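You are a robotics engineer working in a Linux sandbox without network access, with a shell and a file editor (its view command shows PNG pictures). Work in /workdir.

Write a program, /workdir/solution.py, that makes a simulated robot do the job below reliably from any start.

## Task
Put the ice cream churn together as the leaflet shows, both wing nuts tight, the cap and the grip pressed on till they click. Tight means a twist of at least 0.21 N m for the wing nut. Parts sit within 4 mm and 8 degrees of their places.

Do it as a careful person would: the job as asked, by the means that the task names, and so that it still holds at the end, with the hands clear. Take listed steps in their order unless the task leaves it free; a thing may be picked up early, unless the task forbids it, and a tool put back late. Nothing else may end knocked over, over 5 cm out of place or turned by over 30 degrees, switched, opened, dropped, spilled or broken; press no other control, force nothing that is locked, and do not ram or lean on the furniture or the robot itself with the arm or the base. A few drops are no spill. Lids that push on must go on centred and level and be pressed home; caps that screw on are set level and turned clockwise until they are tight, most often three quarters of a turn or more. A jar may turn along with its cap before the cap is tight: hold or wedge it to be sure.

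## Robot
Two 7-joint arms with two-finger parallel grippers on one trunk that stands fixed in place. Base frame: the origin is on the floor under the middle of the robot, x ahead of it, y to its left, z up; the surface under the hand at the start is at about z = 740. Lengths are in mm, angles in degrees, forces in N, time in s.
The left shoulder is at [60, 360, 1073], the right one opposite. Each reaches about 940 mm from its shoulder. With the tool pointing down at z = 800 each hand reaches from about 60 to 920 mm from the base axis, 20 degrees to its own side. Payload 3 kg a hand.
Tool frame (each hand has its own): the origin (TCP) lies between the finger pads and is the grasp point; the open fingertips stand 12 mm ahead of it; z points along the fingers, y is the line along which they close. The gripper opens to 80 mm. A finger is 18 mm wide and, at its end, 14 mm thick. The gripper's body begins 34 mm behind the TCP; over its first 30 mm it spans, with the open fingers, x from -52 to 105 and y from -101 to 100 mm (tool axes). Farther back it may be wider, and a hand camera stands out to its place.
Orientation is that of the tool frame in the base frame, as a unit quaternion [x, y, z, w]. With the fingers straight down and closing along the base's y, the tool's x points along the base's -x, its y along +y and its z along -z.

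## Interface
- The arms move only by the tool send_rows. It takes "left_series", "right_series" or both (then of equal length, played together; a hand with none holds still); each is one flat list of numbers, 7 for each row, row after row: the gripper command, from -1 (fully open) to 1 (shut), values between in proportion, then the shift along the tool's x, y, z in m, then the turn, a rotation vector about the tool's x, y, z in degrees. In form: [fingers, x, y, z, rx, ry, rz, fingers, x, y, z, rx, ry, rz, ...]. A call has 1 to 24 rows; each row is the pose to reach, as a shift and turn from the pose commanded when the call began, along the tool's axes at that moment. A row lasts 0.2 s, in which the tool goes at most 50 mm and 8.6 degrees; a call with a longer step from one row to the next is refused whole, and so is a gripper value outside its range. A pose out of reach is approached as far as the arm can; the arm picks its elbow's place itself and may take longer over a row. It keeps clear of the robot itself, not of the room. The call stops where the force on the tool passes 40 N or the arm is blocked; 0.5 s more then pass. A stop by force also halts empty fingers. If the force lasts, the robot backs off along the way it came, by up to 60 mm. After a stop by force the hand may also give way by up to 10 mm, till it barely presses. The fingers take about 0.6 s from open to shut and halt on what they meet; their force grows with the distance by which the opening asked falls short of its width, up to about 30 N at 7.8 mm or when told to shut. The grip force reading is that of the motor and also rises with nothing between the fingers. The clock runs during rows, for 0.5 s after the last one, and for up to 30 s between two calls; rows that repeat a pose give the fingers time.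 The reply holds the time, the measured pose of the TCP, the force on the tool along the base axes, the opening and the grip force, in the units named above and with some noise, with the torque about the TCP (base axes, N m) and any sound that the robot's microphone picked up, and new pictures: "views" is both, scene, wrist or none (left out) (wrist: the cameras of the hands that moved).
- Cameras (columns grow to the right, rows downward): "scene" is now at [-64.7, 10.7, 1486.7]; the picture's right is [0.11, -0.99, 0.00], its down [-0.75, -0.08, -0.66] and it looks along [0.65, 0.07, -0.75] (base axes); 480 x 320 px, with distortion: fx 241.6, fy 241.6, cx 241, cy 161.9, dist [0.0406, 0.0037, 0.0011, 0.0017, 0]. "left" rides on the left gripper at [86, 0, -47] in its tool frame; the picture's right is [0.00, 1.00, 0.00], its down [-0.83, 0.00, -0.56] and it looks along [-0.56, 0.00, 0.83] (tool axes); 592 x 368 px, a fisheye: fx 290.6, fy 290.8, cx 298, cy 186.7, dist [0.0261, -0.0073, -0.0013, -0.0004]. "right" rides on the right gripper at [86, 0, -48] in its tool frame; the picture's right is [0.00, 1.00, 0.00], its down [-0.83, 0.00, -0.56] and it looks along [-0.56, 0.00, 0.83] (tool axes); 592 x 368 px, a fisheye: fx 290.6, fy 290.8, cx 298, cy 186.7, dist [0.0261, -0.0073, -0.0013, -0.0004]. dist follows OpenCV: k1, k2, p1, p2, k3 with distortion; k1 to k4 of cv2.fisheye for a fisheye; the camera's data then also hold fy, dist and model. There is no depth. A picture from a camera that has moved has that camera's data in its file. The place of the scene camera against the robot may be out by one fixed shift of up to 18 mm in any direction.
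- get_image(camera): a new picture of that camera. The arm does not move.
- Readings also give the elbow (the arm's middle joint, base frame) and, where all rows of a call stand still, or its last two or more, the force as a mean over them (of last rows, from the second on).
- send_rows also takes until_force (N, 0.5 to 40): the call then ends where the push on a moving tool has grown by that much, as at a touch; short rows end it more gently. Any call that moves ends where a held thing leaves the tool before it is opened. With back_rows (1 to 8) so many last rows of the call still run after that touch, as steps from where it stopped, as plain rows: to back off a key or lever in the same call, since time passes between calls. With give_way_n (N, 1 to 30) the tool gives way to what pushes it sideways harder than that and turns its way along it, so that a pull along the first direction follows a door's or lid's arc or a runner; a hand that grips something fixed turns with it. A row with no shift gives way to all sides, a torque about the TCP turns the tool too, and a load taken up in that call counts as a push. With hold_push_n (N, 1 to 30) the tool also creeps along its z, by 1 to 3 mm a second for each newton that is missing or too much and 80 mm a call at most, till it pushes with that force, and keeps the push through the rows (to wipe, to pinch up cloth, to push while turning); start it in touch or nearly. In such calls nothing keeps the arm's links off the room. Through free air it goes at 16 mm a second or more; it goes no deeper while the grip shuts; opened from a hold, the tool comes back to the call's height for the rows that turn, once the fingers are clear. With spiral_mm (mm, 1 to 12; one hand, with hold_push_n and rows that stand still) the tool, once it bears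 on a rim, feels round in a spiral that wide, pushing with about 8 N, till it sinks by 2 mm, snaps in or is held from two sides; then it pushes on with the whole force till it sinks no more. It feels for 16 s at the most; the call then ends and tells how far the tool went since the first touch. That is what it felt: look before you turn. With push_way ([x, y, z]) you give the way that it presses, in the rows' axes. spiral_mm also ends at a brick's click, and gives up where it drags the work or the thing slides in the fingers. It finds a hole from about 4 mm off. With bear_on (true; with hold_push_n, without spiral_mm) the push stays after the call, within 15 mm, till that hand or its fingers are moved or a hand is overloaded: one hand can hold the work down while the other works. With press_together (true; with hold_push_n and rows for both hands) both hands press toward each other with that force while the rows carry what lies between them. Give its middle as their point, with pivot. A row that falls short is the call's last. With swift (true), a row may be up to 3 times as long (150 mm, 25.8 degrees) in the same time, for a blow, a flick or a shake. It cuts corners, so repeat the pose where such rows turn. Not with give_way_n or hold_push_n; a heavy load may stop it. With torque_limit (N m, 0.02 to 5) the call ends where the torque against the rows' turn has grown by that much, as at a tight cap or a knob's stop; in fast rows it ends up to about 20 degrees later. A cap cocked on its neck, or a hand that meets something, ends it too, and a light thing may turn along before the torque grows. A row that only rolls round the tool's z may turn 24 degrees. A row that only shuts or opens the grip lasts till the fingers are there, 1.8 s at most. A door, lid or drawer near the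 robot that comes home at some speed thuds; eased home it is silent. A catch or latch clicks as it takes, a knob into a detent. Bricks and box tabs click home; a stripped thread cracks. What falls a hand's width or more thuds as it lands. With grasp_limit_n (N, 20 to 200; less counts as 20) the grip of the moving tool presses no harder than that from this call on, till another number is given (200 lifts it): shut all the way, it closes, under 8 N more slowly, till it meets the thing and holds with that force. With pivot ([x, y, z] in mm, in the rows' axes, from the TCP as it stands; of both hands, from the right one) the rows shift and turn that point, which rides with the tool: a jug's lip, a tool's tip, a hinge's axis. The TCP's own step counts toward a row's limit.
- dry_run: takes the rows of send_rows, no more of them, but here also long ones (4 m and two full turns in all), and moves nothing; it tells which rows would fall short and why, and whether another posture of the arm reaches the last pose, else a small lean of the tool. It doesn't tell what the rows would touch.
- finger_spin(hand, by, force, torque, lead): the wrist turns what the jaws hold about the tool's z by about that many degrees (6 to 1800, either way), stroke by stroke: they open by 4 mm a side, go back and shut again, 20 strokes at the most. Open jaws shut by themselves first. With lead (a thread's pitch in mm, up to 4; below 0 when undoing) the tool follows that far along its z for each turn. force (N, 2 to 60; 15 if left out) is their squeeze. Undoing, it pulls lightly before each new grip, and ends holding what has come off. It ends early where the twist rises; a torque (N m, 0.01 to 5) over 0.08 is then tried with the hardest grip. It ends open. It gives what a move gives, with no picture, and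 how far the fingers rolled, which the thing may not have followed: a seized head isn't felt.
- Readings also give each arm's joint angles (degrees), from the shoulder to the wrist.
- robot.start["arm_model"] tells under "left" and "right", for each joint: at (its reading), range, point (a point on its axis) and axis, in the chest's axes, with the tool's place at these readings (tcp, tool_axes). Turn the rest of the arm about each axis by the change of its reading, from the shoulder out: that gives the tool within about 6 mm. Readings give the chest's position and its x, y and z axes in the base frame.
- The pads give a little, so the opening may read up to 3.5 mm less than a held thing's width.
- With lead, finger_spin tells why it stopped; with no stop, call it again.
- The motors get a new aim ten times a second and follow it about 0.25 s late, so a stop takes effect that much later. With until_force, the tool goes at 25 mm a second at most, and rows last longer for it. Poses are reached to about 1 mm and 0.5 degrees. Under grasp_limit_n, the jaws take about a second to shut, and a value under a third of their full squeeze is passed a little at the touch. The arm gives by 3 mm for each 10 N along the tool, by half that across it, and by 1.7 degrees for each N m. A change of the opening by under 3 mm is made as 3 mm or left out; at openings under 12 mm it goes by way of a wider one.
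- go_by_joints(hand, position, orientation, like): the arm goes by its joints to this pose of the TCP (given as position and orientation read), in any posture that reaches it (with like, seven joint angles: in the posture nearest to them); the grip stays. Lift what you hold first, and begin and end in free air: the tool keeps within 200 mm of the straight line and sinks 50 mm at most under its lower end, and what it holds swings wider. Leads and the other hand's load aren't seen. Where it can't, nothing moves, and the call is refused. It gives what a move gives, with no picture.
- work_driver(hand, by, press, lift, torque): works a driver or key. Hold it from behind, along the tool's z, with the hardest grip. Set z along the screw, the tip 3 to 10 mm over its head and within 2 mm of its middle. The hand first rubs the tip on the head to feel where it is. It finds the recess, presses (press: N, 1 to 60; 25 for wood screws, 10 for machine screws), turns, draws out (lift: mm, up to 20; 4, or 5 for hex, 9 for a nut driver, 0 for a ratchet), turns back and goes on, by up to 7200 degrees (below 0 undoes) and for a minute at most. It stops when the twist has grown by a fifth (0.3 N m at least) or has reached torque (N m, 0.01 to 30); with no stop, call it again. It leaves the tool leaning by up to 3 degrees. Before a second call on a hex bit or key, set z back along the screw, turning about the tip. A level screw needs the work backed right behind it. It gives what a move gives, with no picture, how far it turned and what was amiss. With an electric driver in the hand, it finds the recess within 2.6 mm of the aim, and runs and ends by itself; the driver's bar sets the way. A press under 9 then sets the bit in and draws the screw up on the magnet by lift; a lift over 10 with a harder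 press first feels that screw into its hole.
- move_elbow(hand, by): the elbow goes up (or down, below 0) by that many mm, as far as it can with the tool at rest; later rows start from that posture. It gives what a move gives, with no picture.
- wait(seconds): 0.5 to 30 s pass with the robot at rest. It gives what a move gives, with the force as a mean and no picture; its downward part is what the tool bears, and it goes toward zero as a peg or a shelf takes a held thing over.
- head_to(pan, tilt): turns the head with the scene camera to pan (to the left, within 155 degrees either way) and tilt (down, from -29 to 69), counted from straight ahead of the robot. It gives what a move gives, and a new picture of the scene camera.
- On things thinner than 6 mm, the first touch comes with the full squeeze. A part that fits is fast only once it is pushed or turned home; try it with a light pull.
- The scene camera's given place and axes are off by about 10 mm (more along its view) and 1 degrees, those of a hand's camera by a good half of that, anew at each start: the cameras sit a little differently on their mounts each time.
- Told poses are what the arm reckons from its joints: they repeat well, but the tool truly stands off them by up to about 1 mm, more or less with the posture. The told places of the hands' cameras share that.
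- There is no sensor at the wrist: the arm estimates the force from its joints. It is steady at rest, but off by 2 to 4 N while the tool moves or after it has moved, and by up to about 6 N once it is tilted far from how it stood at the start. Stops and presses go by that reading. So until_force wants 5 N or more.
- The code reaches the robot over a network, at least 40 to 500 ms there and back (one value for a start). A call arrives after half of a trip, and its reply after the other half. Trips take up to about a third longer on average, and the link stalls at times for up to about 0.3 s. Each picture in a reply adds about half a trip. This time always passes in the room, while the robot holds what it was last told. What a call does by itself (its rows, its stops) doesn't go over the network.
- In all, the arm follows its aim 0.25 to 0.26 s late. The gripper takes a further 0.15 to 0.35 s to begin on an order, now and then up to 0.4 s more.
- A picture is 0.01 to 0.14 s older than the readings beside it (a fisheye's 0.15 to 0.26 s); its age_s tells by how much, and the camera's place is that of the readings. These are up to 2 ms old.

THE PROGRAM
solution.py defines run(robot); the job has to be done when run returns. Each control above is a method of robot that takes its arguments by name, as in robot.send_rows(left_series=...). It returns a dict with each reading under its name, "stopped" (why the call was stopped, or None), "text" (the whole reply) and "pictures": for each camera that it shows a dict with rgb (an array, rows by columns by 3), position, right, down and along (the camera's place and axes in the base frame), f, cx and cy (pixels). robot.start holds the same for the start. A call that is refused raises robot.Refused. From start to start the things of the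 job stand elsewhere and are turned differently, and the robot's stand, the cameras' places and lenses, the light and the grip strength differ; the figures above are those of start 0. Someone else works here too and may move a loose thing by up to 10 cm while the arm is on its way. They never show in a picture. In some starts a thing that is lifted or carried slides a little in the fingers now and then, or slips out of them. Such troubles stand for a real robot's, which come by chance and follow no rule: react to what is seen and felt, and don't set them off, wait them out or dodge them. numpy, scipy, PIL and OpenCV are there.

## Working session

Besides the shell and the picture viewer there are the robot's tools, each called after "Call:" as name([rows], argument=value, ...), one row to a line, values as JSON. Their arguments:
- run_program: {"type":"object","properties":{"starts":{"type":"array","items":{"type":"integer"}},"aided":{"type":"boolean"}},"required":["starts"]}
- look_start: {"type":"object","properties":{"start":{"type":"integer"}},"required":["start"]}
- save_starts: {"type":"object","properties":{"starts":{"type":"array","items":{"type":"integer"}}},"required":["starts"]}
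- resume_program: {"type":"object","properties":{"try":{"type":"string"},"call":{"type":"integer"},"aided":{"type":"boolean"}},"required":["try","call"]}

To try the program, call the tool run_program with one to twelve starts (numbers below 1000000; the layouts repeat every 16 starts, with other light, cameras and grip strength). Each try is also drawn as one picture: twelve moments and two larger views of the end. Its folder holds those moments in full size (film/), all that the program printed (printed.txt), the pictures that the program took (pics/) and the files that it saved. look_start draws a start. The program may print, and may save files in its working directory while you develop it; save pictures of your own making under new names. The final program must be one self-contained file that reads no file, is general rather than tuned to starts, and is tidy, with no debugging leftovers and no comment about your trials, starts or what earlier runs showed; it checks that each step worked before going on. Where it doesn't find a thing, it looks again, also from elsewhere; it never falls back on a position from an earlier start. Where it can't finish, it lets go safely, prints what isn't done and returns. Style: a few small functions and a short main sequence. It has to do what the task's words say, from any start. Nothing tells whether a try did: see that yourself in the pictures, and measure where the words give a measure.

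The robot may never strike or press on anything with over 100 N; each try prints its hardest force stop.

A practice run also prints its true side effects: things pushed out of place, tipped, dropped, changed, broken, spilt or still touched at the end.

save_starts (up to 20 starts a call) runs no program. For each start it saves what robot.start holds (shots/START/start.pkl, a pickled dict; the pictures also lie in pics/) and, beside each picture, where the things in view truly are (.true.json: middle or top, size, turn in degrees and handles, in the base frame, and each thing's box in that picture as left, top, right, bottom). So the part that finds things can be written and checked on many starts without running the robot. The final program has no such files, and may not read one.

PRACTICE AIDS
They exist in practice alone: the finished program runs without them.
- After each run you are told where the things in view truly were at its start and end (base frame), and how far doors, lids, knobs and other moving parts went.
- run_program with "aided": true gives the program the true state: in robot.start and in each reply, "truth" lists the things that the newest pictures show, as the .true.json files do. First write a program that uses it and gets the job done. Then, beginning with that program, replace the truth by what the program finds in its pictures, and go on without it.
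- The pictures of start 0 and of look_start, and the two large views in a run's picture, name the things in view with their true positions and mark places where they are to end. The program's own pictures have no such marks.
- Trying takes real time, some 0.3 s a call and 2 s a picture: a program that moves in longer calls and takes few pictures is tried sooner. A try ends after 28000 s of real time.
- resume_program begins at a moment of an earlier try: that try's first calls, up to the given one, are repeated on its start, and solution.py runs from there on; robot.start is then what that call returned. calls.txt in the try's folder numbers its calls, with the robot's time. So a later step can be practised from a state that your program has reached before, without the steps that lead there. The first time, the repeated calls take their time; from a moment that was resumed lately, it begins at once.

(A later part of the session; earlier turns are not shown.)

```bash
cd /workdir/dev; cat src/f_bench.py src/g_plan.py
```

```text
# ---------------------------------------------------------------- the parts, and keeping clear of them

WRIST = np.array([[(-52, -52, -85), (52, 52, 90)]])

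ROUGH = 60.0

Hold = collections.namedtuple("Hold", "point way width cost", defaults=[0.0])


class Part:
    """One thing of the job.

    Each hold is a point for the pads, the way they close there and the width between them; a ROUGH
    one only serves to move the part about. bite is how far the pads reach below that point. rests are
    the ways in which the part is laid out on a table, tumbles those in which it may lie after a fall.
    While the part is put in its place, the tool's pitch has to be within pitches.
    """

    def __init__(self, name, shape, holds, bite, rests=(np.eye(4),), tumbles=(), pitches=(-90, 90)):
        self.name, self.shape, self.holds, self.bite, self.pitches = name, shape, holds, bite, pitches
        self.rests, self.tumbles = list(rests), list(tumbles)
        self.pose, self.fitted, self.fell, self.misses = None, False, False, []

    def ways(self):
        """The ways in which the part may now lie on the table."""
        return self.rests + self.tumbles * self.fell

    def lose(self):
        self.pose, self.fitted, self.fell = None, False, True


def across(z, width, yaws=range(0, 360, 15), cost=0.0, x=0.0):
    return [Hold(np.array([x, 0, z]), heading(yaw), width, cost) for yaw in yaws]


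def by_wall(radius, z, width):
    return [Hold(radius * heading(yaw) + z * UP, way * heading(yaw), width) for yaw in range(0, 360, 15) for way in (1, -1)]


def gripper_boxes(width):
    """The gripper as boxes in the tool frame, each given by two corners; the fingertips come first."""
    finger = np.array([[(-9, 0, -6), (9, 14, 12)], [(-10, 8, -15), (10, 21, -6)], [(-10, 10, -34), (10, 28, -15)]])
    pair = np.sort(np.stack([(finger + [0, width / 2, 0]) * [1, side, 1] for side in (1, -1)], 1), axis=2)
    return np.r_[pair.reshape(-1, 2, 3), [[(-22, -101, -110), (22, 101, -34)], [(-52, -17, -83), (-22, 17, -44)],
                                          [(22, -15, -100), (93, 15, -42)], [(93, -15, -100), (111, 15, -55)]]]


def gap(T, boxes, points):
    """The least distance from boxes that ride on a pose to the points."""
    near = apply(inverse(T), points[abs(points - T[:3, 3]).max(1) < 200])
    beyond = np.maximum(boxes[:, None, 0] - near, near - boxes[:, None, 1]).clip(0)
    return math.sqrt((beyond ** 2).sum(2).min(initial=3600))


def lowest(T, boxes):
    """The height of each box's lowest corner."""
    return T[2, 3] + (boxes * T[2, :3]).min(1).sum(1)


class Bench:
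    """What is known about the table and the things on it."""

    def __init__(self, robot):
        self.robot, self.hands = robot, [Hand(robot, "left"), Hand(robot, "right")]
        lying, over = tipped(90), tipped(180)
        brackets = [across(z, 24, (90, 270), cost, x) for x in (-100, 100) for z, cost in ((130.5, 0), (141, 60))]
        self.tub = Part("tub", TUB, sum(brackets, []), 9)
        self.can = Part("can", CAN, by_wall(38.5, 97, 3), 9, tumbles=[lying])
        self.dasher = Part("dasher", DASHER, across(151, 8, range(0, 360, 90)) + across(130, 12, range(45, 360, 90), ROUGH), 7,
                           tumbles=[tipped(90, 45)])
        self.lid = Part("lid", LID, across(21.5, 26) + across(2, 72, cost=ROUGH), 4, tumbles=[over])
        waist = [across(8.5, 44, (90, 270), 2 * abs(x), x) for x in (0, -20, 20)]
        self.yoke = Part("yoke", YOKE, sum(waist, []), 4, pitches=(-90, 12))
        self.nuts = [Part("wing nut", NUT, across(15, 33, (0, 180)), 6, [tipped(100), tipped(0)], pitches=(-5, 5)) for _ in range(2)]
        self.bush = Part("bush", BUSH, across(16.5, 32), 3.5, tumbles=[over, tipped(63)])
        self.crank = Part("crank", CRANK, across(14, 26, (90, 270)) + across(14, 26, (60, 120, 240, 300), 30)
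                          + across(19, 26, (0, 180), ROUGH) + across(29, 8, ANY_YAW, ROUGH, CRANK_PIN), 5,
                          tumbles=[tipped(90, -4), tipped(90, 184), tipped(161, 90)])
        self.cap = Part("cap", CAP, across(8, 20), 5, tumbles=[lying, tipped(135), over])
        self.grip = Part("grip", GRIP, across(28, 25), 9, [lying, tipped(0)], [over])
        self.parts = [self.tub, self.lid, self.yoke, self.crank, self.can, *self.nuts, self.grip, self.bush, self.dasher, self.cap]
        self.top, self.walls = np.ones(GRID.shape[:2], bool), np.zeros((0, 3))

    def map_table(self, views):
        """Finds the free table top. What bounds it at the back is a wall; the widest of that, the leaflet, leans back."""
        top = table_top(views, self.tub.pose).astype(np.uint8)
        reach = np.min([np.linalg.norm(GRID[..., :2] - hand.chain.shoulder[:2], axis=2) for hand in self.hands], axis=0)
        self.top = (cv2.erode(top, np.ones((9, 9)), borderValue=0) > 0) & (reach < 950)
        foot = GRID[(top > cv2.erode(top, np.ones((3, 3)))) & (GRID[..., 0] > 650)][::2]
        standing = (top == 0) & (abs(GRID[..., 0] - 830) < 180) & (abs(GRID[..., 1]) < 560)
        slope = np.zeros(len(foot))
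        for _, y, width, _ in cv2.connectedComponentsWithStats(standing.astype(np.uint8))[2][1:, [1, 0, 2, 3]]:
            if width * CELL > 300:
                slope[abs(foot[:, 1] - GRID[0, y + width // 2, 1]) < width * CELL / 2 + 10] = math.tan(math.radians(24))
        self.walls = np.concatenate([foot + np.outer(slope, [z, 0, 0]) + (TABLE + z) * UP for z in range(0, 281, 14)])

    def churn(self):
        """The tub and all that is fitted to it."""
        return [self.tub, *(part for part in self.parts if part.fitted)]

    def move_churn(self, T):
        """Notes a new pose for the tub, and so for all that is fitted to it."""
        motion, self.tub.pose = T @ inverse(self.tub.pose), T
        for part in self.churn()[1:]:
            part.pose = motion @ part.pose

    def clicks(self):
        """How many snap fits were heard to take, less those heard to spring off."""
        return sum(hand.clicks for hand in self.hands)

    def others(self, *parts):
        """The shapes and poses of all that is known, but for these parts and those in a hand."""
        parts = [*parts, *(hand.load for hand in self.hands)]
        return [(p.shape, p.pose) for p in self.parts if p.pose is not None and p not in parts]

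    def obstacles(self, *parts):
        return np.concatenate([self.walls] + [apply(T, shape.bulk) for shape, T in self.others(*parts)])


def posture(hand, T, points):
    """The arm's leeway at a tool pose: degrees from its limits or steps of 2 mm from the points, whichever is less."""
    if np.linalg.norm(apply(T, [0, 0, -250]) - hand.chain.shoulder) > 860:
        return 0.0
    q = hand.chain.solve(T)
    return 0.0 if q is None else min(hand.chain.slack(q), cdist(hand.chain.balls(q), points).min(initial=200) / 2 - 26)


def backed(T, distance):
    """A tool pose drawn back along the fingers."""
    return T @ pose(z=-distance)


def route(hand, goal, points):
    """Waypoints up, round the shoulder and down to a goal, above all that is in the way. A load stays low."""
    shoulder, far = hand.chain.shoulder, apart(hand.pose, goal) > 80
    ends = np.array([[np.hypot(*(T[:2, 3] - shoulder[:2])), bearing(T[:3, 3] - shoulder), hand.chain.yaw(T), yaw_pitch(T)[1],
                      math.degrees(math.asin(T[2, 1]))] for T in (hand.pose, goal)])
    count = 1 + math.ceil(max(apart(hand.pose, goal) / 30, abs(ends[1, 2:] - ends[0, 2:]).max() / 14, 1))
    path = [tool_at(*(shoulder + radius * heading(azimuth))[:2], min(hand.pose[2, 3], goal[2, 3]), *angles)
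            for radius, azimuth, *angles in np.linspace(*ends, count)]
    bodies = [(np.eye(4), gripper_boxes(max(hand.width, 40 - 40 * hand.fingers))), (pose(z=-200), WRIST)]
    if hand.load:
        bodies.append((hand.grasp, np.array([[hand.load.shape.low, hand.load.shape.high]])))

    def rise(T):
        under = min(lowest(T @ at, boxes).min() for at, boxes in bodies)
        rises = np.arange(0, max(1040 - under, 1), 10)
        blocked = [dz for dz in rises if under + dz < TABLE + 10
                   or min(gap(raised(T, dz) @ at, boxes, points) for at, boxes in bodies) < 14]
        least = max(blocked, default=-10) + 10
        wished = (TABLE + 25 if hand.load else 940) - under if far else 0
        choices = sorted(rises[rises >= least][::2], key=lambda dz: abs(dz - wished))
        return next((dz for dz in choices if posture(hand, raised(T, dz), points) > 10), least)

    rises = maximum_filter1d([rise(T) for T in path], 3)
    if not hand.load:
        rises = np.maximum(rises, np.linspace(hand.pose[2, 3], goal[2, 3], count) - path[0][2, 3])
    rises = np.minimum(np.maximum.accumulate(rises), np.maximum.accumulate(rises[::-1])[::-1])
    return [raised(T, dz) for T, dz in zip(path, rises)] + [goal]


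def travel(bench, hand, goal):
    """Takes a hand to a pose, with the other one out of its way."""
    for other in bench.hands:
        if other is not hand:
            park(bench, other)
    travel_alone(bench, hand, goal)


def travel_alone(bench, hand, goal):
    for _ in range(2):
        stopped = hand.follow(route(hand, goal, bench.obstacles()), step=20 if hand.load else 40)
        if stopped:
            break
        if np.linalg.norm(hand.pose[:3, 3] - goal[:3, 3]) < 5 and hand.joints[5] > 0:
            return
        hand.move(raised(hand.pose, 1100 - hand.pose[2, 3]))
        hand.unwind(parked(hand))
    raise Failed(f"the {hand.side} hand did not arrive ({stopped})")


def parked(hand):
    return tool_at(350, hand.chain.sign * 510, 1100)


def park(bench, hand):
    """Takes a hand out of the way, and there brings its elbow up again."""
    if apart(hand.pose, parked(hand)) > 20:
        travel_alone(bench, hand, parked(hand))
        if abs(hand.joints[2]) > 25:
            hand.unwind(parked(hand))


def handiest(bench, poses):
    """The hand and the one of these tool poses that leave enough leeway and take the least moving."""
    points = bench.obstacles()

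    def merit(option):
        hand, T = option
        return min(posture(hand, T, points), 25) - apart(hand.pose, T) / 200 - abs(hand.chain.yaw(T) - hand.chain.yaw(hand.pose)) / 60
    return max(itertools.product(bench.hands, poses), key=merit)


# ---------------------------------------------------------------- choosing hand, grasp and place

PITCHES = (0, 10, -10, 15, -15, 20, -20, 30, -30, -38, -45, -55, -65)
HOVER = 100.0
FAIR = 80.0

Transfer = collections.namedtuple("Transfer", "cost hand tool hold goal")


def opening(width):
    """How far the fingers open round a thing of this width."""
    return min(width + 13, 80)


def rough_holds(shape, at):
    """Holds on a small lying part, in each level direction in which its outermost points face each other."""
    for yaw in range(0, 360, 15):
        way = at[:3, :3].T @ heading(bearing(at[:3, 2]) + yaw)
        reach = shape.points @ way
        near, far = (shape.points[abs(reach - end) < 1.5].mean(0) for end in (reach.min(), reach.max()))
        skew = np.linalg.norm(np.cross(far - near, way))
        if skew < 9:
            yield Hold((near + far) / 2, way, np.ptp(reach), ROUGH + 5 * skew)


def off_table(T, width):
    under = lowest(T, gripper_boxes(opening(width))) - TABLE
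    return under[:2].min() > 0.5 and under[2:].min() > 3.5


def grasps(part, at):
    """The tool poses that hold a part that stands at a pose, each with its hold."""
    tumbled = lean(at) > 30 and part.shape.radius < 30
    for hold in [*part.holds, *(rough_holds(part.shape, at) if tumbled else ())]:
        point, way = apply(at, hold.point), at[:3, :3] @ hold.way
        for pitch in PITCHES if abs(way[2]) < 0.13 else ():
            corner = np.array([9 * np.sign(pitch), 0, 9])
            T = tool_at(*point, bearing(way) - 90, pitch)
            share = 1 - min(part.bite, point[2] - TABLE - 1) / -(T[2, :3] @ corner)
            T = T @ pose(*-(3 * UP + max(share, 0) * corner))
            if off_table(T, hold.width):
                yield T, hold


def awkwardness(hand, T):
    """A rough cost of a tool pose: it is best upright, with the wrist near the middle of its turn."""
    return 1.5 * abs(yaw_pitch(T)[1]) + abs(hand.chain.twist(T) + 20) / 8


def free_spots(bench, part, hands):
    """Places on the table with room around them, the handiest for these hands first."""
    cells = GRID[::6, ::6][bench.top[::6, ::6] & (GRID[::6, ::6, 0] > 400) & (abs(GRID[::6, ::6, 1]) < 480)]
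    room = cdist(cells[:, :2], bench.obstacles(part)[::3, :2]).min(1)
    reach = cdist(cells[:, :2], [hand.chain.shoulder[:2] for hand in hands])
    aside = abs(cells[:, 1:2] - [hand.chain.shoulder[1] for hand in hands]) / reach
    score = np.minimum(room, 170) - 0.8 * np.maximum(abs(reach - 670) - 60, 0).max(1)
    score[(room < part.shape.radius + 35) | (aside.max(1) > 0.75)] = -math.inf
    for _ in range(3):
        if np.isfinite(score.max()):
            spot = cells[score.argmax()]
            score[np.linalg.norm(cells - spot, axis=1) < 90] = -math.inf
            yield spot


def settled(T):
    """Where a part comes to rest when it is let go on the table."""
    return T if lean(T) > 30 else pose(*T[:2, 3], TABLE, bearing(T[:3, 0]))


def on_table(part):
    """A part's pose, with its foot just on the table if it was measured about there."""
    over = apply(part.pose, part.shape.points)[:, 2].min() - TABLE
    return raised(part.pose, -over) if over < 5 else part.pose


class Planner:
    """Plans transfers of one part, or of the tub with all that is on it, while all else stands still."""

    def __init__(self, bench, part, ignored=()):
        moving = bench.churn() if part is bench.tub else [part]
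        self.bench, self.hands, self.part, self.risks = bench, bench.hands, part, {}
        self.bulk = np.concatenate([apply(inverse(part.pose) @ other.pose, other.shape.bulk) for other in moving])
        self.points = bench.obstacles(*moving, *ignored)

    def spots(self):
        shared = list(free_spots(self.bench, self.part, self.hands))
        return {hand: [*free_spots(self.bench, self.part, [hand]), *shared] for hand in self.hands}

    def risk(self, hand, poses, width, margin):
        """A cost for coming near things or the arm's limits on the way to the first of the poses."""
        key = (hand.side, np.round(poses[0], 2).tobytes(), len(poses))
        if key not in self.risks:
            self.risks[key], boxes, rooms = math.inf, gripper_boxes(opening(width)), []
            for T in poses:
                rooms.append(gap(T, boxes, self.points))
                if rooms[-1] < max(margin / 2, 1):
                    return math.inf
            slack = posture(hand, poses[0], self.points)
            slack = slack if slack < 3 else min(slack, posture(hand, poses[-1], self.points))
            if slack >= 3:
                lacks = np.array([5 * margin - min(rooms), margin - min(rooms), 30 - slack, 9 - slack])
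                self.risks[key] = float(lacks.clip(0) @ [3, 40, 2, 20])
        return self.risks[key]

    def pickup(self, hand, at, tool, width):
        """The risk of bringing the open fingers round the part."""
        poses = [backed(tool, distance) for distance in (0, 12, 25, 50, 75, HOVER)]
        if any(gap(T, gripper_boxes(opening(width)), self.bulk) < 1.5 for T in poses[:4]):
            return math.inf
        missed = sum(alike(at @ tool, T) for T in self.part.misses)
        return self.risk(hand, [at @ T for T in poses], width, 4.0) + 150 * missed

    def least_risk(self):
        """The risk of the best way to take the part where it is, or of the first that is fair."""
        at, least = on_table(self.part), math.inf
        for (T, hold), hand in itertools.product(grasps(self.part, at), self.hands):
            least = min(least, self.pickup(hand, at, inverse(at) @ T, hold.width))
            if least < FAIR:
                break
        return least

    def transfers(self, at, goals, rise, margin):
        """Transfers from a pose down onto one of goals(hand, tool, hold) from that high above it, the best first."""
        queue, order = [], itertools.count()

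        def add(transfer, cost, checked):
            if cost < math.inf:
                heapq.heappush(queue, (transfer.cost + cost, next(order), checked, transfer._replace(cost=transfer.cost + cost)))

        for (T, hold), hand in itertools.product(grasps(self.part, at), self.hands):
            add(Transfer(hold.cost, hand, inverse(at) @ T, hold, None), awkwardness(hand, T), False)
        while queue:
            *_, checked, transfer = heapq.heappop(queue)
            _, hand, tool, hold, goal = transfer
            if checked:
                yield transfer
            elif goal is not None:
                add(transfer, self.risk(hand, [raised(goal @ tool, dz) for dz in (0, 20, 50, rise)], hold.width, margin), True)
            elif next(goals(hand, tool, hold), None) is not None:
                risk = self.pickup(hand, at, tool, hold.width)
                for goal in goals(hand, tool, hold) if risk < math.inf else ():
                    add(transfer._replace(goal=goal), risk + awkwardness(hand, goal @ tool) + min(lean(goal), 30) ** 2 / 5, False)

    def onto(self, at, seats, rise):
        """Transfers of the upright part onto one of the seats."""
        def goals(hand, tool, hold):
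            return (seat for seat in seats if hold.cost < ROUGH and least < yaw_pitch(seat @ tool)[1] < most)

        least, most = self.part.pitches
        return self.transfers(at, goals, rise, 1.0) if lean(at) < 30 else iter(())

    def aside(self, at, turns=(0,), most=181):
        """Transfers to a free spot that tip the part by one of the turns, so that it leans by less than most."""
        def goals(hand, tool, hold):
            pitch = yaw_pitch(at @ tool)[1]
            for T in (tool_at(0, 0, 0, 0, pitch + angle) @ inverse(tool) for angle in turns):
                if lean(T) < most:
                    T = resting(self.part.shape, T)
                    for spot, yaw in itertools.product(self.spots[hand], ANY_YAW) if off_table(T @ tool, hold.width) else ():
                        yield pose(*spot[:2], 0, yaw) @ T
        return self.transfers(at, goals, 40, 4.0)

    def righting(self, at):
        """Transfers that stand a lying part up, or lay one down that is upside down."""
        turns = np.outer([1, -1], min(lean(at), 105) - np.array([0, 10, 20, 30])).ravel()
        return self.aside(at, turns, 23 if lean(at) < 110 else lean(at) - 65)

    def leading(self, transfers, followers):
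        """The least cost of one of these transfers with the best of followers(pose) after it, and that transfer."""
        tried, options = [], [(math.inf, None)]
        for transfer in itertools.islice(transfers, 400):
            T = settled(transfer.goal)
            if transfer.cost > options[0][0] - 20 or len(tried) > 40:
                break
            if not any(alike(self.part.shape.aligned(T, other), other) for other in tried):
                tried.append(T)
                after = next(followers(T), None)
                options.append((transfer.cost + (after.cost if after else 2000), transfer))
                options.sort(key=lambda option: option[0])
        return options[0]

    def next_move(self, seats, rise):
        """The next transfer on the part's way to one of the seats (or None), and whether it is the last."""
        def onto(T):
            return self.onto(T, seats, rise)

        at = on_table(self.part)
        direct = next(onto(at), None)
        if lean(at) < 30:
            cost, transfer, followers, fair = direct.cost if direct else math.inf, direct, onto, 170
        else:
            (cost, transfer), followers, fair = self.leading(self.righting(at), onto), self.righting, 320
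        if cost > fair:
            longer, first = self.leading(self.aside(at), followers)
            transfer = first if longer + 60 < cost else transfer
        return transfer, transfer is not None and transfer is direct
```

```bash
cd /workdir/dev; cat src/h_look.py src/i_handle.py src/j_job.py
```

```text
# ---------------------------------------------------------------- looking

LOOKOUTS = [(570, 100, 0), (570, 350, 0)]
MORE_LOOKOUTS = [(740, 150, -60), (450, 200, -40), (720, 450, -50), (700, 0, 50), (430, 450, 0)]
FOUND = 0.5


def look_from(bench, hand, x, y, z, yaw, pitch):
    """A picture from a pose, or from as near to it as the arm can come."""
    points, inwards = bench.obstacles(), -heading(bearing([x, y, 0] - hand.chain.shoulder))
    poses = (pose(*back * inwards) @ tool_at(x, y, z, yaw, pitch) for back in range(0, 400, 20))
    T = next((T for T in poses if posture(hand, T, points) > 18), None)
    if T is not None:
        travel(bench, hand, T)
    return hand.look()


def look_down(bench, hand, lookouts):
    sign, hand.fingers = hand.chain.sign, -1.0
    return [look_from(bench, hand, x, sign * y, 1100, sign * yaw, -20) for x, y, yaw in lookouts]


def find_tub(bench, hand):
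    """Finds the tub, and on it the true place of this hand's camera. Returns the pictures."""
    views = []
    for lookouts in (LOOKOUTS, MORE_LOOKOUTS):
        views += look_down(bench, hand, lookouts)
        for x, y, _ in patches(TUB, pose(z=TABLE), views, GRID[..., 0] > 330, count=1):
            ahead, close = bearing([x, y, 0] - hand.chain.shoulder), []
            for yaw, z, pitch in ((0, 985, 0), (-70, 1000, -5), (70, 1000, -5), (0, 1010, 15), (0, 1000, -20)):
                at = [x, y, z] - 3 * pitch * heading(ahead + yaw)
                close.append(look_from(bench, hand, *at, ahead + yaw, pitch))
            T = match_colour(TUB, [pose(x, y, TABLE)], close, 48, 12)[0]
            for _ in range(2):
                T, agreed = calibrate(T, close)
                if agreed > 0.52:
                    bench.tub.pose = T
                    return views + close
                hand.mount = np.zeros(6)
    raise Failed("the tub was not found")


def recognise(bench, parts, views):
    """Looks for parts anywhere on the table in these pictures. Returns those that are not in them."""
    for part in parts:
        part.pose = None
    for part in parts:
        merit, T = locate(part.shape, part.ways(), views, bench.top, bench.others(part))
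        part.pose = T if merit > FOUND else None
    return [part for part in parts if part.pose is None]


def find(bench, parts, views=()):
    """Finds parts in the pictures at hand, else in new ones from more and more places."""
    missing, views = recognise(bench, parts, views), list(views)
    for lookouts in (LOOKOUTS, MORE_LOOKOUTS):
        if missing:
            views += [view for hand in bench.hands for view in look_down(bench, hand, lookouts)]
            missing = recognise(bench, missing, views)
    if missing:
        raise Failed(f"the {missing[0].name} was not found")


def find_label(bench, views):
    """Turns the tub's frame so that its label is on the -y side, as in the leaflet."""
    sides = sorted([bench.tub.pose, bench.tub.pose @ pose(yaw=180)], key=lambda T: -T[0, 1])
    for hand in sorted(bench.hands, key=lambda hand: hand.chain.shoulder @ sides[0][:3, 1]):
        if np.ptp([label_shown(T, views) for T in sides]) < 0.004:
            x, y, _ = apply(sides[0], [0, -120, 0])
            views = [*views, look_from(bench, hand, x, y, 980, bearing(sides[0][:3, 1]), 0)]
    bench.tub.pose = max(sides, key=lambda T: label_shown(T, views))


def survey(bench):
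    views = [view for hand in bench.hands for view in find_tub(bench, hand)]
    bench.map_table(views)
    find(bench, bench.parts[1:], views)
    find_label(bench, views)




# ---------------------------------------------------------------- taking and setting down

def find_again(bench, part, view):
    """Measures a resting part in a close picture. Returns whether it is still where it was thought to be."""
    before, others = part.pose, bench.others(part)
    if apply(before, part.shape.points)[:, 2].min() > TABLE + 10:
        T, agreed = snap(part.shape, before, [view], [2, 2, 2, 2, 2, 4], others)
        merit = 1.5 * agreed
    else:
        merit, T = rest_fit(part.shape, before, [view], others)
    if merit < 0.75 or part.fell:
        around = np.linalg.norm(GRID[..., :2] - apply(before, part.shape.middle)[:2], axis=2) < 140
        merit, T = max((merit, T), locate(part.shape, part.ways(), [view], around & bench.top, others), key=lambda item: item[0] + 0.04 * (item[1] is T))
    if merit < FOUND:
        find(bench, [part], [view])
        return False
    part.pose = part.shape.aligned(T, before)
    return alike(part.pose, before, 8, 8)


def approach(bench, part, transfer):
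    """Brings the open fingers round a part, measuring it on the way. Returns whether it stayed for that."""
    hand, tool = transfer.hand, transfer.tool
    hand.fingers = 1 - opening(transfer.hold.width) / 40
    travel(bench, hand, backed(part.pose @ tool, HOVER))
    views = [hand.look()]
    if not find_again(bench, part, views[0]):
        return False
    for distance in (45, 0):
        stopped = hand.move(backed(part.pose @ tool, distance), until_force=10)
        views.append(hand.look())
        T, _ = snap(part.shape, part.pose, views, [2, 2, 0.7, 0, 0, 2], bench.others(part))
        if stopped or snap(part.shape, T, views[-1:], [1.5, 1.5, 1.5, 0, 0, 2], bench.others(part))[1] < 0.22:
            hand.move(backed(hand.pose, HOVER - distance))
            return False
        part.pose = T
    return True


def take(bench, part, transfer):
    """Grasps a part and lifts it a little. Returns whether that worked."""
    hand, hold, tool = transfer.hand, transfer.hold, part.pose @ transfer.tool
    if not approach(bench, part, transfer):
        part.misses.append(tool)
        return False
    x, _, z = (inverse(part.pose @ transfer.tool) @ hand.pose)[:3, 3]
    hand.shut()
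    if not (max(hold.width - 4.5, 1.5) if hold.cost < ROUGH else 0.3 * hold.width) < hand.width < hold.width + 4:
        hand.open(opening(hold.width))
        hand.move(backed(hand.pose, HOVER))
        part.misses.append(tool)
        return False
    hand.planned = pose(-x, 0, -z) @ inverse(transfer.tool)
    hand.hold(part, hand.planned)
    hand.move(raised(hand.pose, 15), step=5)
    if hold.cost < ROUGH:
        measure_load(hand, hand.look())
    return True


def search_load(hand, view, others):
    """The best fit for a held part that has slid and turned between the pads by more than a little."""
    shape, tool = hand.load.shape, hand.pose
    turns = itertools.product(range(-16, 17, 8), range(-24, 25, 8), (-10, 0, 10) if shape.radius > 30 else (0,))
    poses = match_edges(shape, [tool @ turn(angles) @ hand.grasp for angles in turns], [view], 9, others, plane=tool[:3, ::2].T)
    fits = [snap(shape, T, [view], [3, 2, 3, 5, 6, 5], others, tool) for T in [hand.load.pose, *poses[:8]]]
    return snap(shape, max(fits, key=lambda item: item[1])[0], [view], [3, 2, 3, 5, 6, 5], others, tool)


def measure_load(hand, view, others=()):
    """Measures how the held part sits in the fingers. Returns the share of its edges that agree."""
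    part = hand.load
    best = fit(part.shape, part.pose, [view], [0.1, 0.5, 0.1, 0.3, 0.3, 1], others, frame=hand.pose)
    loose = snap(part.shape, part.pose, [view], [3, 0.5, 3, 1, 6, 2], others, hand.pose)
    best = loose if loose[1] > best[1] + 0.06 else best
    far = search_load(hand, view, others)
    best = far if far[1] > best[1] + 0.1 else best
    hand.hold(part, inverse(hand.pose) @ part.shape.aligned(best[0], part.pose))
    return best[1]


def check_load(bench, hand):
    """Measures the held part, and fails if it has slid so far that it has to be taken anew. Returns the picture."""
    view = hand.look()
    measure_load(hand, view, bench.others())
    slid = hand.grasp @ inverse(hand.planned)
    if np.linalg.norm(slid[:3, 3]) > 6 or np.linalg.norm(turn_of(slid)) > 5:
        raise Failed(f"the {hand.load.name} slid in the fingers")
    return view


def carry_pose(hand, T):
    """The tool pose that puts the held part at T."""
    return T @ inverse(hand.grasp)


def descend(hand, T, height, step=1.0, force=6.0, share=1.0):
    """Takes the held part's foot to a height over a pose without turning it. Returns whether it touched on the way.

    It makes up for that share of the distance by which it is off to the side.
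    """
    axes = T[:3, :3] if lean(T) < 5 else np.eye(3)
    shift = axes @ (((T - hand.load.pose)[:3, 3] @ axes + height * UP) * [share, share, 1])
    return bool(hand.move(pose(*shift) @ hand.pose, step=step, until_force=force))


def let_go(hand, rise=40.0):
    """Opens the fingers a little and raises the hand."""
    hand.hold(None, None)
    hand.open(opening(hand.width))
    hand.move(raised(hand.pose, rise))


def set_down(bench, hand, goal):
    """Puts the held part on the table."""
    part = hand.load
    travel(bench, hand, carry_pose(hand, raised(goal, 40)))
    measure_load(hand, hand.look())
    if not alike(part.pose, goal, 15, 12):
        goal, part.fell = part.pose, True
    goal = raised(goal, TABLE - apply(goal, part.shape.points)[:, 2].min())
    hand.move(carry_pose(hand, raised(goal, 6)), until_force=10)
    descend(hand, goal, -1.5, 0.6, 5)
    part.pose = settled(goal)
    let_go(hand)


def put_aside(bench, hand):
    """Puts the held part on the handiest free spot, however it sits in the fingers."""
    part, planner = hand.load, Planner(bench, hand.load)
    goal = resting(part.shape, part.pose if lean(part.pose) > 30 else level(part.pose))

    def cost(T):
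        poses = [raised(carry_pose(hand, T), dz) for dz in (0, 20, 50)]
        return min(planner.risk(hand, poses, hand.width, 4.0), 1000) + awkwardness(hand, poses[0]) + apart(T, part.pose) / 10
    set_down(bench, hand, min((pose(*spot[:2], 0, yaw) @ goal for spot in planner.spots[hand] for yaw in ANY_YAW), key=cost))


# ---------------------------------------------------------------- bringing a part to its seat

SEEN = 0.35


def measure_churn(bench, views, stud=None):
    """Measures the tub as this hand sees it from here; it may have been turned along about a stud."""
    frame = [bench.tub, bench.yoke] if bench.yoke.fitted else [bench.tub]
    group, others, T = Group([(part.shape, part.pose) for part in frame]), bench.others(*frame), settled(bench.tub.pose)
    if stud is not None:
        T = match_edges(group, [about(stud, pose(yaw=-angle)) @ T for angle in range(-4, 31, 2)], views, 4, steps=4)[0]
    best = snap(group, T, views, [2, 2, 1, 0, 0, 1], others)
    if best[1] < 0.42:
        starts = [T, match_colour(TUB, [T], views, 120, 20)[0]]
        turned = match_edges(group, [start @ pose(yaw=yaw) for start in starts for yaw in range(-60, 61, 4)], views[-1:], 24)
        best = max([best] + [snap(group, T, views, [3, 3, 1, 0, 0, 3], others) for T in turned[:4]], key=lambda item: item[1])
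    if best[1] < 0.33:
        raise Failed("the churn is not where it was")
    bench.move_churn(best[0])
    bench.move_churn(fit(TUB, bench.tub.pose, views, [0.7, 0.7, 0.5, 0, 0, 0.7], bench.others(bench.tub), FINE)[0])


def measure_fitted(bench, part, views, doubt):
    """Measures a part on the churn. It keeps its pose if too little of it shows."""
    T, agreed = fit(part.shape, part.pose, views, doubt, bench.others(part), FINE)
    if agreed > 0.3:
        part.pose = T
    return agreed


def sight(bench, hand, host, seat, heights):
    """Lowers the held part by stages over its seat on a host, and measures both on the way. Returns the seat's pose."""
    views = []
    for above in heights:
        T = carry_pose(hand, host.pose @ seat @ pose(z=above))
        if not views or apart(hand.pose, T) > 8:
            travel(bench, hand, T)
        else:
            hand.move(T, until_force=10)
        views.append(check_load(bench, hand))
        measure_churn(bench, views)
    if host is not bench.tub:
        measure_fitted(bench, host, views, [0.7, 0.7, 0, 0, 0, 2])
    return host.pose @ seat


def height(hand, seat):
    """How far the held part is above its seat."""
    return (inverse(seat) @ hand.load.pose)[2, 3]


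def steer(hand, seat, mouth):
    """Lowers the held part to the height where it enters, by short steps that each bring it nearer to the axis."""
    for count, above in enumerate(np.linspace(height(hand, seat), mouth, 5)[1:], 1):
        if descend(hand, seat, above, share=1 / count):
            return


def push(hand, force, **options):
    """Presses straight down, with the fingers as they are."""
    hand.send([hand.pose] * 4, hold_push_n=force, push_way=(-hand.pose[2, :3]).tolist(), **options)


def slide_on(bench, hand, seat, rest=1.5):
    """Lowers the held part to within rest of its seat, feeling for the way in at a rim. Returns whether it got there."""
    for feel in ({}, {}, {"spiral_mm": 2.5}, {"spiral_mm": 2.5}):
        descend(hand, seat, -1.5, 1.5, share=0)
        if height(hand, seat) > rest:
            push(hand, 7, **feel)
        if height(hand, seat) < rest:
            check_load(bench, hand)
            return True
    return False


def lower_dasher(bench, hand, seat):
    """Lowers the dasher into the middle of the can. Returns whether it got there."""
    before = hand.grasp
    descend(hand, seat, 97, share=0)
    check_load(bench, hand)
    if np.linalg.norm(turn_of(inverse(before) @ hand.grasp)) > 1.5 or descend(hand, seat, 14, 3, 8, share=0):
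        return False
    view = check_load(bench, hand)
    measure_churn(bench, [view])
    measure_fitted(bench, bench.can, [view], [1, 1, 0, 0, 0, 0])
    seat = pose(*(bench.can.pose - seat)[:2, 3]) @ seat
    steer(hand, seat, 3)
    return slide_on(bench, hand, seat)


def lower_lid(bench, hand, seat):
    """Slides the lid down the shaft as far as the gripper can follow, and centres it over the can."""
    if not slide_on(bench, hand, seat @ pose(z=24)):
        return False
    steer(hand, pose(*(bench.can.pose - seat)[:2, 3]) @ seat, 11)
    return True


def lower_crank(bench, hand, seat):
    """Slides the crank onto the square, and turns it, with the dasher, till it lies along the yoke."""
    if not slide_on(bench, hand, seat):
        return False
    motion = about(seat[:3, 3], pose(yaw=wrap(bearing(bench.tub.pose[:3, 0]) - bearing(hand.load.pose[:3, 0]))))
    hand.move(motion @ hand.pose, angle=2)
    bench.dasher.pose = motion @ bench.dasher.pose
    return True


def set_on_bead(bench, hand, seat):
    """Lowers the cap or the grip till it stands on the bead that it has to be pressed over."""
    return slide_on(bench, hand, seat, 4.5)


def follow_grip(bench, views):
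    """Finds how far the crank, which turns freely, has gone round with the grip on it."""
    grip, crank = bench.grip, bench.crank
    turned = [about(crank.pose[:3, 3], pose(yaw=yaw)) @ grip.pose for yaw in range(-30, 31, 2)]
    T, agreed = snap(GRIP, match_edges(GRIP, turned, views, 2, bench.others(grip), 2)[0], views, [1, 1, 3, 2, 2, 0], bench.others(grip))
    if agreed > SEEN:
        grip.pose = T
        crank.pose = about(crank.pose[:3, 3], pose(yaw=bearing((T - crank.pose)[:3, 3]) - bearing(crank.pose[:3, 0]))) @ crank.pose


def askew(bench):
    """The angle by which the crank is off its place along the yoke."""
    return abs(bearing((inverse(bench.tub.pose) @ bench.crank.pose)[:3, 0]))


def inspect(bench, hand, part):
    """Measures a part on the churn from two sides. Returns whether it is there."""
    views, way = [hand.look()], hand.chain.sign * np.sign(-45 - hand.chain.twist(hand.pose))
    aside = about(part.pose[:3, 3], pose(yaw=55 * way)) @ hand.pose
    if posture(hand, aside, bench.obstacles()) > 8:
        travel(bench, hand, aside)
        views.append(hand.look())
    measure_churn(bench, views)
    if part is bench.grip:
        follow_grip(bench, views)
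    part.pose, agreed = snap(part.shape, part.pose, views, [1, 1, 3, 2, 2, 4], bench.others(part))
    if bench.dasher.fitted:
        measure_fitted(bench, bench.dasher, views, [1, 1, 0, 0, 0, 3])
    if bench.crank.fitted and part is not bench.grip:
        measure_fitted(bench, bench.crank, views, [0.7, 0.7, 0.7, 1.5, 1.5, 3])
    return agreed > SEEN
```

```bash
cd /workdir/dev; cat src/k_fasten.py src/k_room.py src/l_main.py
```

```text
# ---------------------------------------------------------------- fastening

TIGHT = 0.33


def spin(hand, centre, angle, step=22.5, **options):
    """Turns the tool clockwise about a vertical axis. Returns why it stopped, or None."""
    count = max(math.ceil(abs(angle) / step), 1)
    return hand.send([about(centre, pose(yaw=-angle * (k + 1) / count)) @ hand.pose for k in range(count)], **options)


def wound(hand):
    """How far clockwise the wrist stands from the middle of its turn."""
    return -hand.chain.sign * (hand.chain.twist(hand.pose) + 45)


def start_nut(bench, hand, seat):
    """Sets a nut on its stud and gives it its first turn. Returns whether the stud has entered it."""
    descend(hand, seat, 0, 0.6, share=0)
    spin(hand, seat[:3, 3], max(105 - wound(hand), 20), 15, hold_push_n=5)
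    return slide_on(bench, hand, seat, 8.5)


def measure_nut(bench, nut, view):
    """Measures a nut on its stud. Returns whether it is there."""
    measure_churn(bench, [view], nut.pose[:3, 3])
    x, y, _ = apply(bench.tub.pose, [math.copysign(STUD, (inverse(bench.tub.pose) @ nut.pose)[0, 3]), 0, 0])
    turned = [pose(x, y, nut.pose[2, 3] + dz, yaw) for yaw in range(0, 180, 8) for dz in (-2, 0, 2)]
    T = match_edges(NUT, turned, [view], 1.6, bench.others(nut), 2)[0]
    T, agreed = fit(NUT, T, [view], [0.4, 0.4, 1, 0, 0, 5], bench.others(nut), FINE)
    if agreed > SEEN:
        nut.pose = T
    return agreed > SEEN


def regrip(bench, hand, nut, offset):
    """Winds the open fingers back, measures the nut, and shuts them on it at an angle to its wings."""
    hand.open(46)
    for angle in (-75, -30, -60):
        spin(hand, hand.pose[:3, 3], angle - wound(hand))
        if measure_nut(bench, nut, hand.look()):
            break
    else:
        nut.lose()
        raise Failed("the wing nut is not on its stud")
    yaw = yaw_pitch(hand.pose)[0]
    yaw += wrap(bearing(nut.pose[:3, 0]) + offset - yaw + 30, 180) - 30
    hand.follow([tool_at(*nut.pose[:2, 3], nut.pose[2, 3] + 20, yaw)])
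    hand.shut()


def run_down(hand, nut, idle, **options):
    """One stroke with a nut held by its wing tips, which slip once it is down. Returns whether they did."""
    for count in range(math.ceil((100 - wound(hand)) / 90), 0, -1):
        before = hand.pose
        stopped = spin(hand, nut.pose[:3, 3], (106 - wound(hand)) / count, torque_limit=0.35, **options)
        nut.pose = raised(nut.pose, -abs(turn_of(inverse(before) @ hand.pose)[2]) / 360)
        if stopped or hand.width < 29:
            return True
        idle.append(hand.torque[2])
    return False


def tighten(hand, nut, idle):
    """One stroke by short steps with a nut held by its hub. Returns whether it is tight."""
    twists = [0.0] * 9
    for _ in range(math.ceil((105 - wound(hand)) / 4)):
        spin(hand, nut.pose[:3, 3], 4, 2)
        twists.append(hand.torque[2] - np.mean(idle))
        if np.mean(twists[-3:]) > TIGHT or np.mean(twists[-9:]) > 0.8 * TIGHT:
            return True
    return False


def screw_down(bench, nut):
    """Turns a nut down its stud till it is tight."""
    hand, T = handiest(bench, [tool_at(*apply(nut.pose, 20 * UP), yaw) for yaw in ANY_YAW])
    if np.linalg.norm((hand.pose - T)[:3, 3]) > 8:
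        hand.fingers = 1 - 46 / 40
        travel(bench, hand, T)
    idle, down = [0.0], False
    for _ in range(24):
        regrip(bench, hand, nut, -20 if down else 90)
        gap = nut.pose[2, 3] - bench.yoke.pose[2, 3] - 12
        if not down:
            down = run_down(hand, nut, idle, **({"hold_push_n": 5} if gap > 4.5 else {})) and gap < 2
        elif tighten(hand, nut, idle):
            hand.open(46)
            measure_nut(bench, nut, hand.look())
            hand.move(raised(hand.pose, 40))
            return
    raise Failed("the wing nut did not get tight")


def touch(bench, poses, width):
    """Lowers the fingertips till they meet what lies under the handiest of these poses. Returns the hand."""
    hand, T = handiest(bench, poses)
    hand.fingers = 1 - width / 40
    travel(bench, hand, raised(T, 20))
    hand.move(raised(T, -4), step=1.5, until_force=6)
    return hand


def press_cap(bench, cap, clicks=1):
    """Presses on the cap with the shut fingertips, harder and harder, till that many clicks hold."""
    hand = touch(bench, [tool_at(*apply(cap.pose, 29 * UP), yaw) for yaw in ANY_YAW], 0)
    for _ in range(18):
        if bench.clicks() < clicks and hand.force[2] < 38:
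            hand.move(raised(hand.pose, -1.5), step=0.75)
    hand.move(raised(hand.pose, 30))
    if bench.clicks() < clicks:
        raise Failed("the cap did not click")


def press_grip(bench, grip):
    """Presses the grip on with one fingertip. The other holds the cap down, which the crank would lever off."""
    out = level(bench.crank.pose)[:3, 0]
    pivot, axis = apply(bench.cap.pose, 17 * UP) - 3 * out, np.cross(out, UP)
    hand = touch(bench, [tool_at(*pivot, bearing(out) - 90 * side, 0, 11.5 * side) @ pose(0, 37.5 * side, -12) for side in (1, -1)], 47)
    for _ in range(26):
        if bench.clicks() < 2 and np.linalg.norm(hand.force) < 31:
            hand.move(pose(*-2 * UP - 0.2 * out) @ hand.pose, step=1)
        elif bench.clicks() < 2 and np.linalg.norm(hand.force) < 39:
            hand.move(about(pivot, turn(-0.8 * axis)) @ hand.pose, angle=0.4)
    hand.move(raised(hand.pose, 30))
    if bench.clicks() < 2:
        press_cap(bench, bench.cap, bench.clicks() + 1)
    if bench.clicks() < 2:
        raise Failed(f"the {grip.name} did not click")
    true_crank(bench, hand)


def true_crank(bench, hand):
    """Turns the crank back along the yoke if it has strayed, by closing the fingers loosely round its grip."""
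    for _ in range(2):
        if not inspect(bench, hand, bench.grip) or askew(bench) < 2.5:
            return
        middle, along = apply(bench.tub.pose, [CRANK_PIN + 1, 0, 196]), bearing(bench.tub.pose[:3, 0])
        hand, T = handiest(bench, [tool_at(*middle, along + yaw) for yaw in (0, 180)])
        hand.fingers = -1.0
        travel(bench, hand, raised(T, 40))
        if not hand.move(T, until_force=8):
            hand.open(27)
        let_go(hand, 60)


def shake_lid(bench, hand):
    """Moves the dasher round the can's middle, so that a lid that rests on the rim drops in."""
    x, y, z = apply(bench.dasher.pose, 155 * UP)
    yaw = yaw_pitch(hand.pose)[0]
    yaw += wrap(bearing(bench.dasher.pose[:3, 0]) - yaw, 90)
    hand.fingers = 1 - 24 / 40
    travel(bench, hand, tool_at(x, y, z + 25, yaw))
    hand.move(tool_at(x, y, z, yaw), until_force=8)
    hand.shut()
    middle = tool_at(*bench.can.pose[:2, 3], z, yaw)
    hand.send([pose(*1.8 * heading(angle) + 2 * UP) @ middle for angle in range(0, 540, 30)] + [raised(middle, 2), middle])
    let_go(hand, 60)


# ---------------------------------------------------------------- making room

def drags(bench):
    """The places that the churn can be dragged to with both studs in easy reach, the nearest first."""
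    home, points = bench.tub.pose, bench.obstacles(*bench.churn())
    shoulders = [hand.chain.shoulder[:2] for hand in bench.hands]
    cells = GRID[::8, ::8][cv2.erode(bench.top.astype(np.uint8), np.ones((41, 41)))[::8, ::8] > 0]

    def room(T):
        return cdist(apply(T, TUB.bulk[::5]), points).min()

    for T in sorted((pose(x, y, TABLE, bearing(home[:3, 0])) for x, y, _ in cells), key=lambda T: apart(T, home)):
        studs = apply(T, [[STUD, 0, 0], [-STUD, 0, 0]])
        if 30 < apart(T, home) < 260 and T[0, 3] > 450 and cdist(studs[:, :2], shoulders).min(1).max() < 730:
            if all(room(home + share * (T - home)) > min(room(home), 25) for share in (0.2, 0.4, 0.6, 0.8, 1)):
                yield T


def roomier_place(bench, part, ignored, wanted):
    """The transfer for the shortest drag of the churn after which a part can be taken with that little risk, or None."""
    home, planner = bench.tub.pose, Planner(bench, bench.tub)
    for T in drags(bench):
        bench.move_churn(T)
        risk = Planner(bench, part, ignored).least_risk()
        bench.move_churn(home)
        transfer = risk < wanted and next(planner.transfers(home, lambda *grasp: iter([T]), 60, 4.0), None)
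        if transfer:
            return transfer
    return None


def drag_churn(bench, transfer):
    """Drags the churn by a bracket. It goes a little too far and back, so that it stands flat when it is let go."""
    hand = transfer.hand
    hand.fingers = 1 - opening(transfer.hold.width) / 40
    travel(bench, hand, backed(bench.tub.pose @ transfer.tool, 60))
    measure_churn(bench, [hand.look()])
    if not hand.move(bench.tub.pose @ transfer.tool, until_force=8):
        hand.shut()
        shift = (transfer.goal - bench.tub.pose)[:3, 3] * [1, 1, 0]
        hand.follow([pose(*shift * (1 + past / np.linalg.norm(shift))) @ hand.pose for past in (8, 0)], step=5)
        bench.move_churn(settled(hand.pose @ inverse(transfer.tool)))
    hand.open()
    hand.move(raised(hand.pose, 60))
    measure_churn(bench, [hand.look()])


def make_room(bench, part):
    """Moves the churn or a loose part if it keeps the hands from this part. Returns whether it tried that."""
    loose = [other for other in bench.parts if other not in (part, *bench.churn()) and other.pose is not None]

    def risk(*ignored):
        return Planner(bench, part, ignored).least_risk()

    wanted = max(risk(*loose, *bench.churn()) + 30, FAIR)
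    if risk() <= wanted:
        return False
    if risk(*loose) > wanted:
        transfer = roomier_place(bench, part, loose, wanted)
        if transfer:
            drag_churn(bench, transfer)
            return True
    near = [other for other in loose if apart(other.pose, part.pose) < 150 + other.shape.radius]
    for other in sorted(near, key=lambda other: (risk(other), apart(other.pose, part.pose))):
        transfer = risk(*near) < risk() - 30 and next(Planner(bench, other).aside(on_table(other)), None)
        if transfer:
            if take(bench, other, transfer):
                set_down(bench, transfer.hand, transfer.goal)
            return True
    return False


# ---------------------------------------------------------------- the job

Step = collections.namedtuple("Step", "part host x z yaws looks mouth lower fasten", defaults=[None])


def leaflet(bench):
    """The steps in their order.

    A part sits at x and z on its host, turned by one of the yaws. It is looked at from the heights in looks over that
    seat and enters at mouth; lower takes it on from there, and fasten makes it fast.
    """
    b = bench
    return [Step(b.can, b.tub, 0, 14, ANY_YAW, (170, 90, 22), 12, slide_on),
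            Step(b.dasher, b.can, 0, 4, range(0, 360, 90), (166, 136, 112), 102, lower_dasher),
            Step(b.lid, b.dasher, 0, 95, ANY_YAW, (135, 105, 80), 67, lower_lid),
            Step(b.yoke, b.tub, 0, 139.7, (0, 180), (100, 60, 35), 25, slide_on),
            Step(b.nuts[0], b.tub, STUD, 151.7, ANY_YAW, (70, 40, 22), 13.5, start_nut, screw_down),
            Step(b.nuts[1], b.tub, -STUD, 151.7, ANY_YAW, (70, 40, 22), 13.5, start_nut, screw_down),
            Step(b.bush, b.dasher, 0, 121.7, ANY_YAW, (105, 75, 52), 40, slide_on),
            Step(b.crank, b.dasher, 0, 141.7, (0,), (85, 55, 32), 19, lower_crank),
            Step(b.cap, b.dasher, 0, 159.7, ANY_YAW, (70, 40, 19), 9, set_on_bead, press_cap),
            Step(b.grip, b.crank, CRANK_PIN, 8, ANY_YAW, (95, 65, 41), 31, set_on_bead, press_grip)]


def seat_of(step):
    return step.host.pose @ pose(step.x, 0, step.z)


def fetch(bench, step):
    """Gets a part into a hand, held so that it can go onto its seat. Returns that transfer."""
    part = step.part
    for _ in range(14):
        if make_room(bench, part):
            continue
        seats = [level(seat_of(step) @ pose(0, 0, 10 * (part is bench.lid), yaw)) for yaw in step.yaws]
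        transfer, last = Planner(bench, part).next_move(seats, step.looks[0])
        if transfer is None:
            break
        if take(bench, part, transfer):
            if last:
                return transfer
            set_down(bench, transfer.hand, transfer.goal)
    part.lose()
    raise Failed(f"the {part.name} could not be taken")


def seated(bench, hand, step):
    """Looks whether a part sits in its place, and notes what it sees."""
    part = step.part
    part.fitted = True
    if not (measure_nut(bench, part, hand.look()) if part.shape is NUT else inspect(bench, hand, part)):
        part.lose()
    elif part.shape is not NUT:
        part.pose, seat = part.shape.aligned(part.pose, bench.tub.pose), seat_of(step)
        off = inverse(seat) @ part.pose
        part.fitted = (np.linalg.norm(off[:2, 3]) < 3.5 and -3.5 < off[2, 3] < (4.5 if step.fasten else 2.5)
                       and lean(off) < (7 if step.fasten else 4) and (part is not bench.crank or askew(bench) < 20))
        if part.fitted and part is not bench.crank:
            part.pose = seat if part is bench.yoke else pose(*part.pose[:2, 3], seat[2, 3], bearing(part.pose[:3, 0]))
    return part.fitted


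def place(bench, step):
    """Fetches a part, lowers it onto its seat and lets go. Returns whether it then sits there."""
    part, host, transfer = step.part, step.host, fetch(bench, step)
    hand, seat = transfer.hand, pose(step.x, 0, step.z, bearing(transfer.goal[:3, 0]) - bearing(host.pose[:3, 0]))
    for _ in range(3):
        at = sight(bench, hand, host, seat, step.looks)
        steer(hand, at, step.mouth)
        if step.lower(bench, hand, at):
            break
        hand.move(raised(hand.pose, step.looks[0] - height(hand, at)), step=10)
    else:
        raise Failed(f"the {part.name} did not go on")
    part.fitted = True
    let_go(hand, 0 if part.shape is NUT else 60)
    if part.shape is NUT:
        return True
    part.pose = host.pose @ seat
    if not seated(bench, hand, step) and part is bench.lid and part.pose is not None:
        shake_lid(bench, hand)
        seated(bench, hand, step)
    return part.fitted


def look_for(bench, step):
    """Finds a part that has fallen: on its seat, or else on the table."""
    x, y, z = seat_of(step)[:3, 3]
    hand = min(bench.hands, key=lambda hand: abs(hand.chain.shoulder[1] - y))
    hand.fingers = -1.0
    look_from(bench, hand, x, y, max(z + 110, 975), bearing([x, y, 0] - hand.chain.shoulder), 0)
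    step.part.pose = raised(seat_of(step), 9 * (step.part.shape is NUT))
    if not seated(bench, hand, step):
        stood = step.part.pose
        try:
            find(bench, [step.part])
        except Failed:
            step.part.pose = stood
            raise


def free_hands(bench):
    for hand in bench.hands:
        if hand.load:
            put_aside(bench, hand)


def install(bench, step):
    """Puts a part in its place and makes it fast. After a mishap it takes stock and tries again."""
    trouble = Failed(f"the {step.part.name} does not sit in its place")
    for _ in range(8):
        try:
            free_hands(bench)
            if step.part.pose is None:
                look_for(bench, step)
            if step.part.fitted or place(bench, step):
                return step.fasten and step.fasten(bench, step.part)
        except Failed as mishap:
            trouble = mishap
    raise trouble


def withdraw(bench):
    """Puts down what the hands hold, and takes them clear."""
    for hand in bench.hands:
        with contextlib.suppress(Failed):
            free_hands(bench)
        with contextlib.suppress(Failed):
            let_go(hand, 0)
            park(bench, hand)


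def run(robot):
    bench = Bench(robot)
    steps = leaflet(bench)
    try:
        survey(bench)
        while steps:
            install(bench, steps[0])
            steps.pop(0)
    except Failed as trouble:
        print(f"Stopped: {trouble}. Not done:", ", ".join(step.part.name for step in steps))
    withdraw(bench)
```

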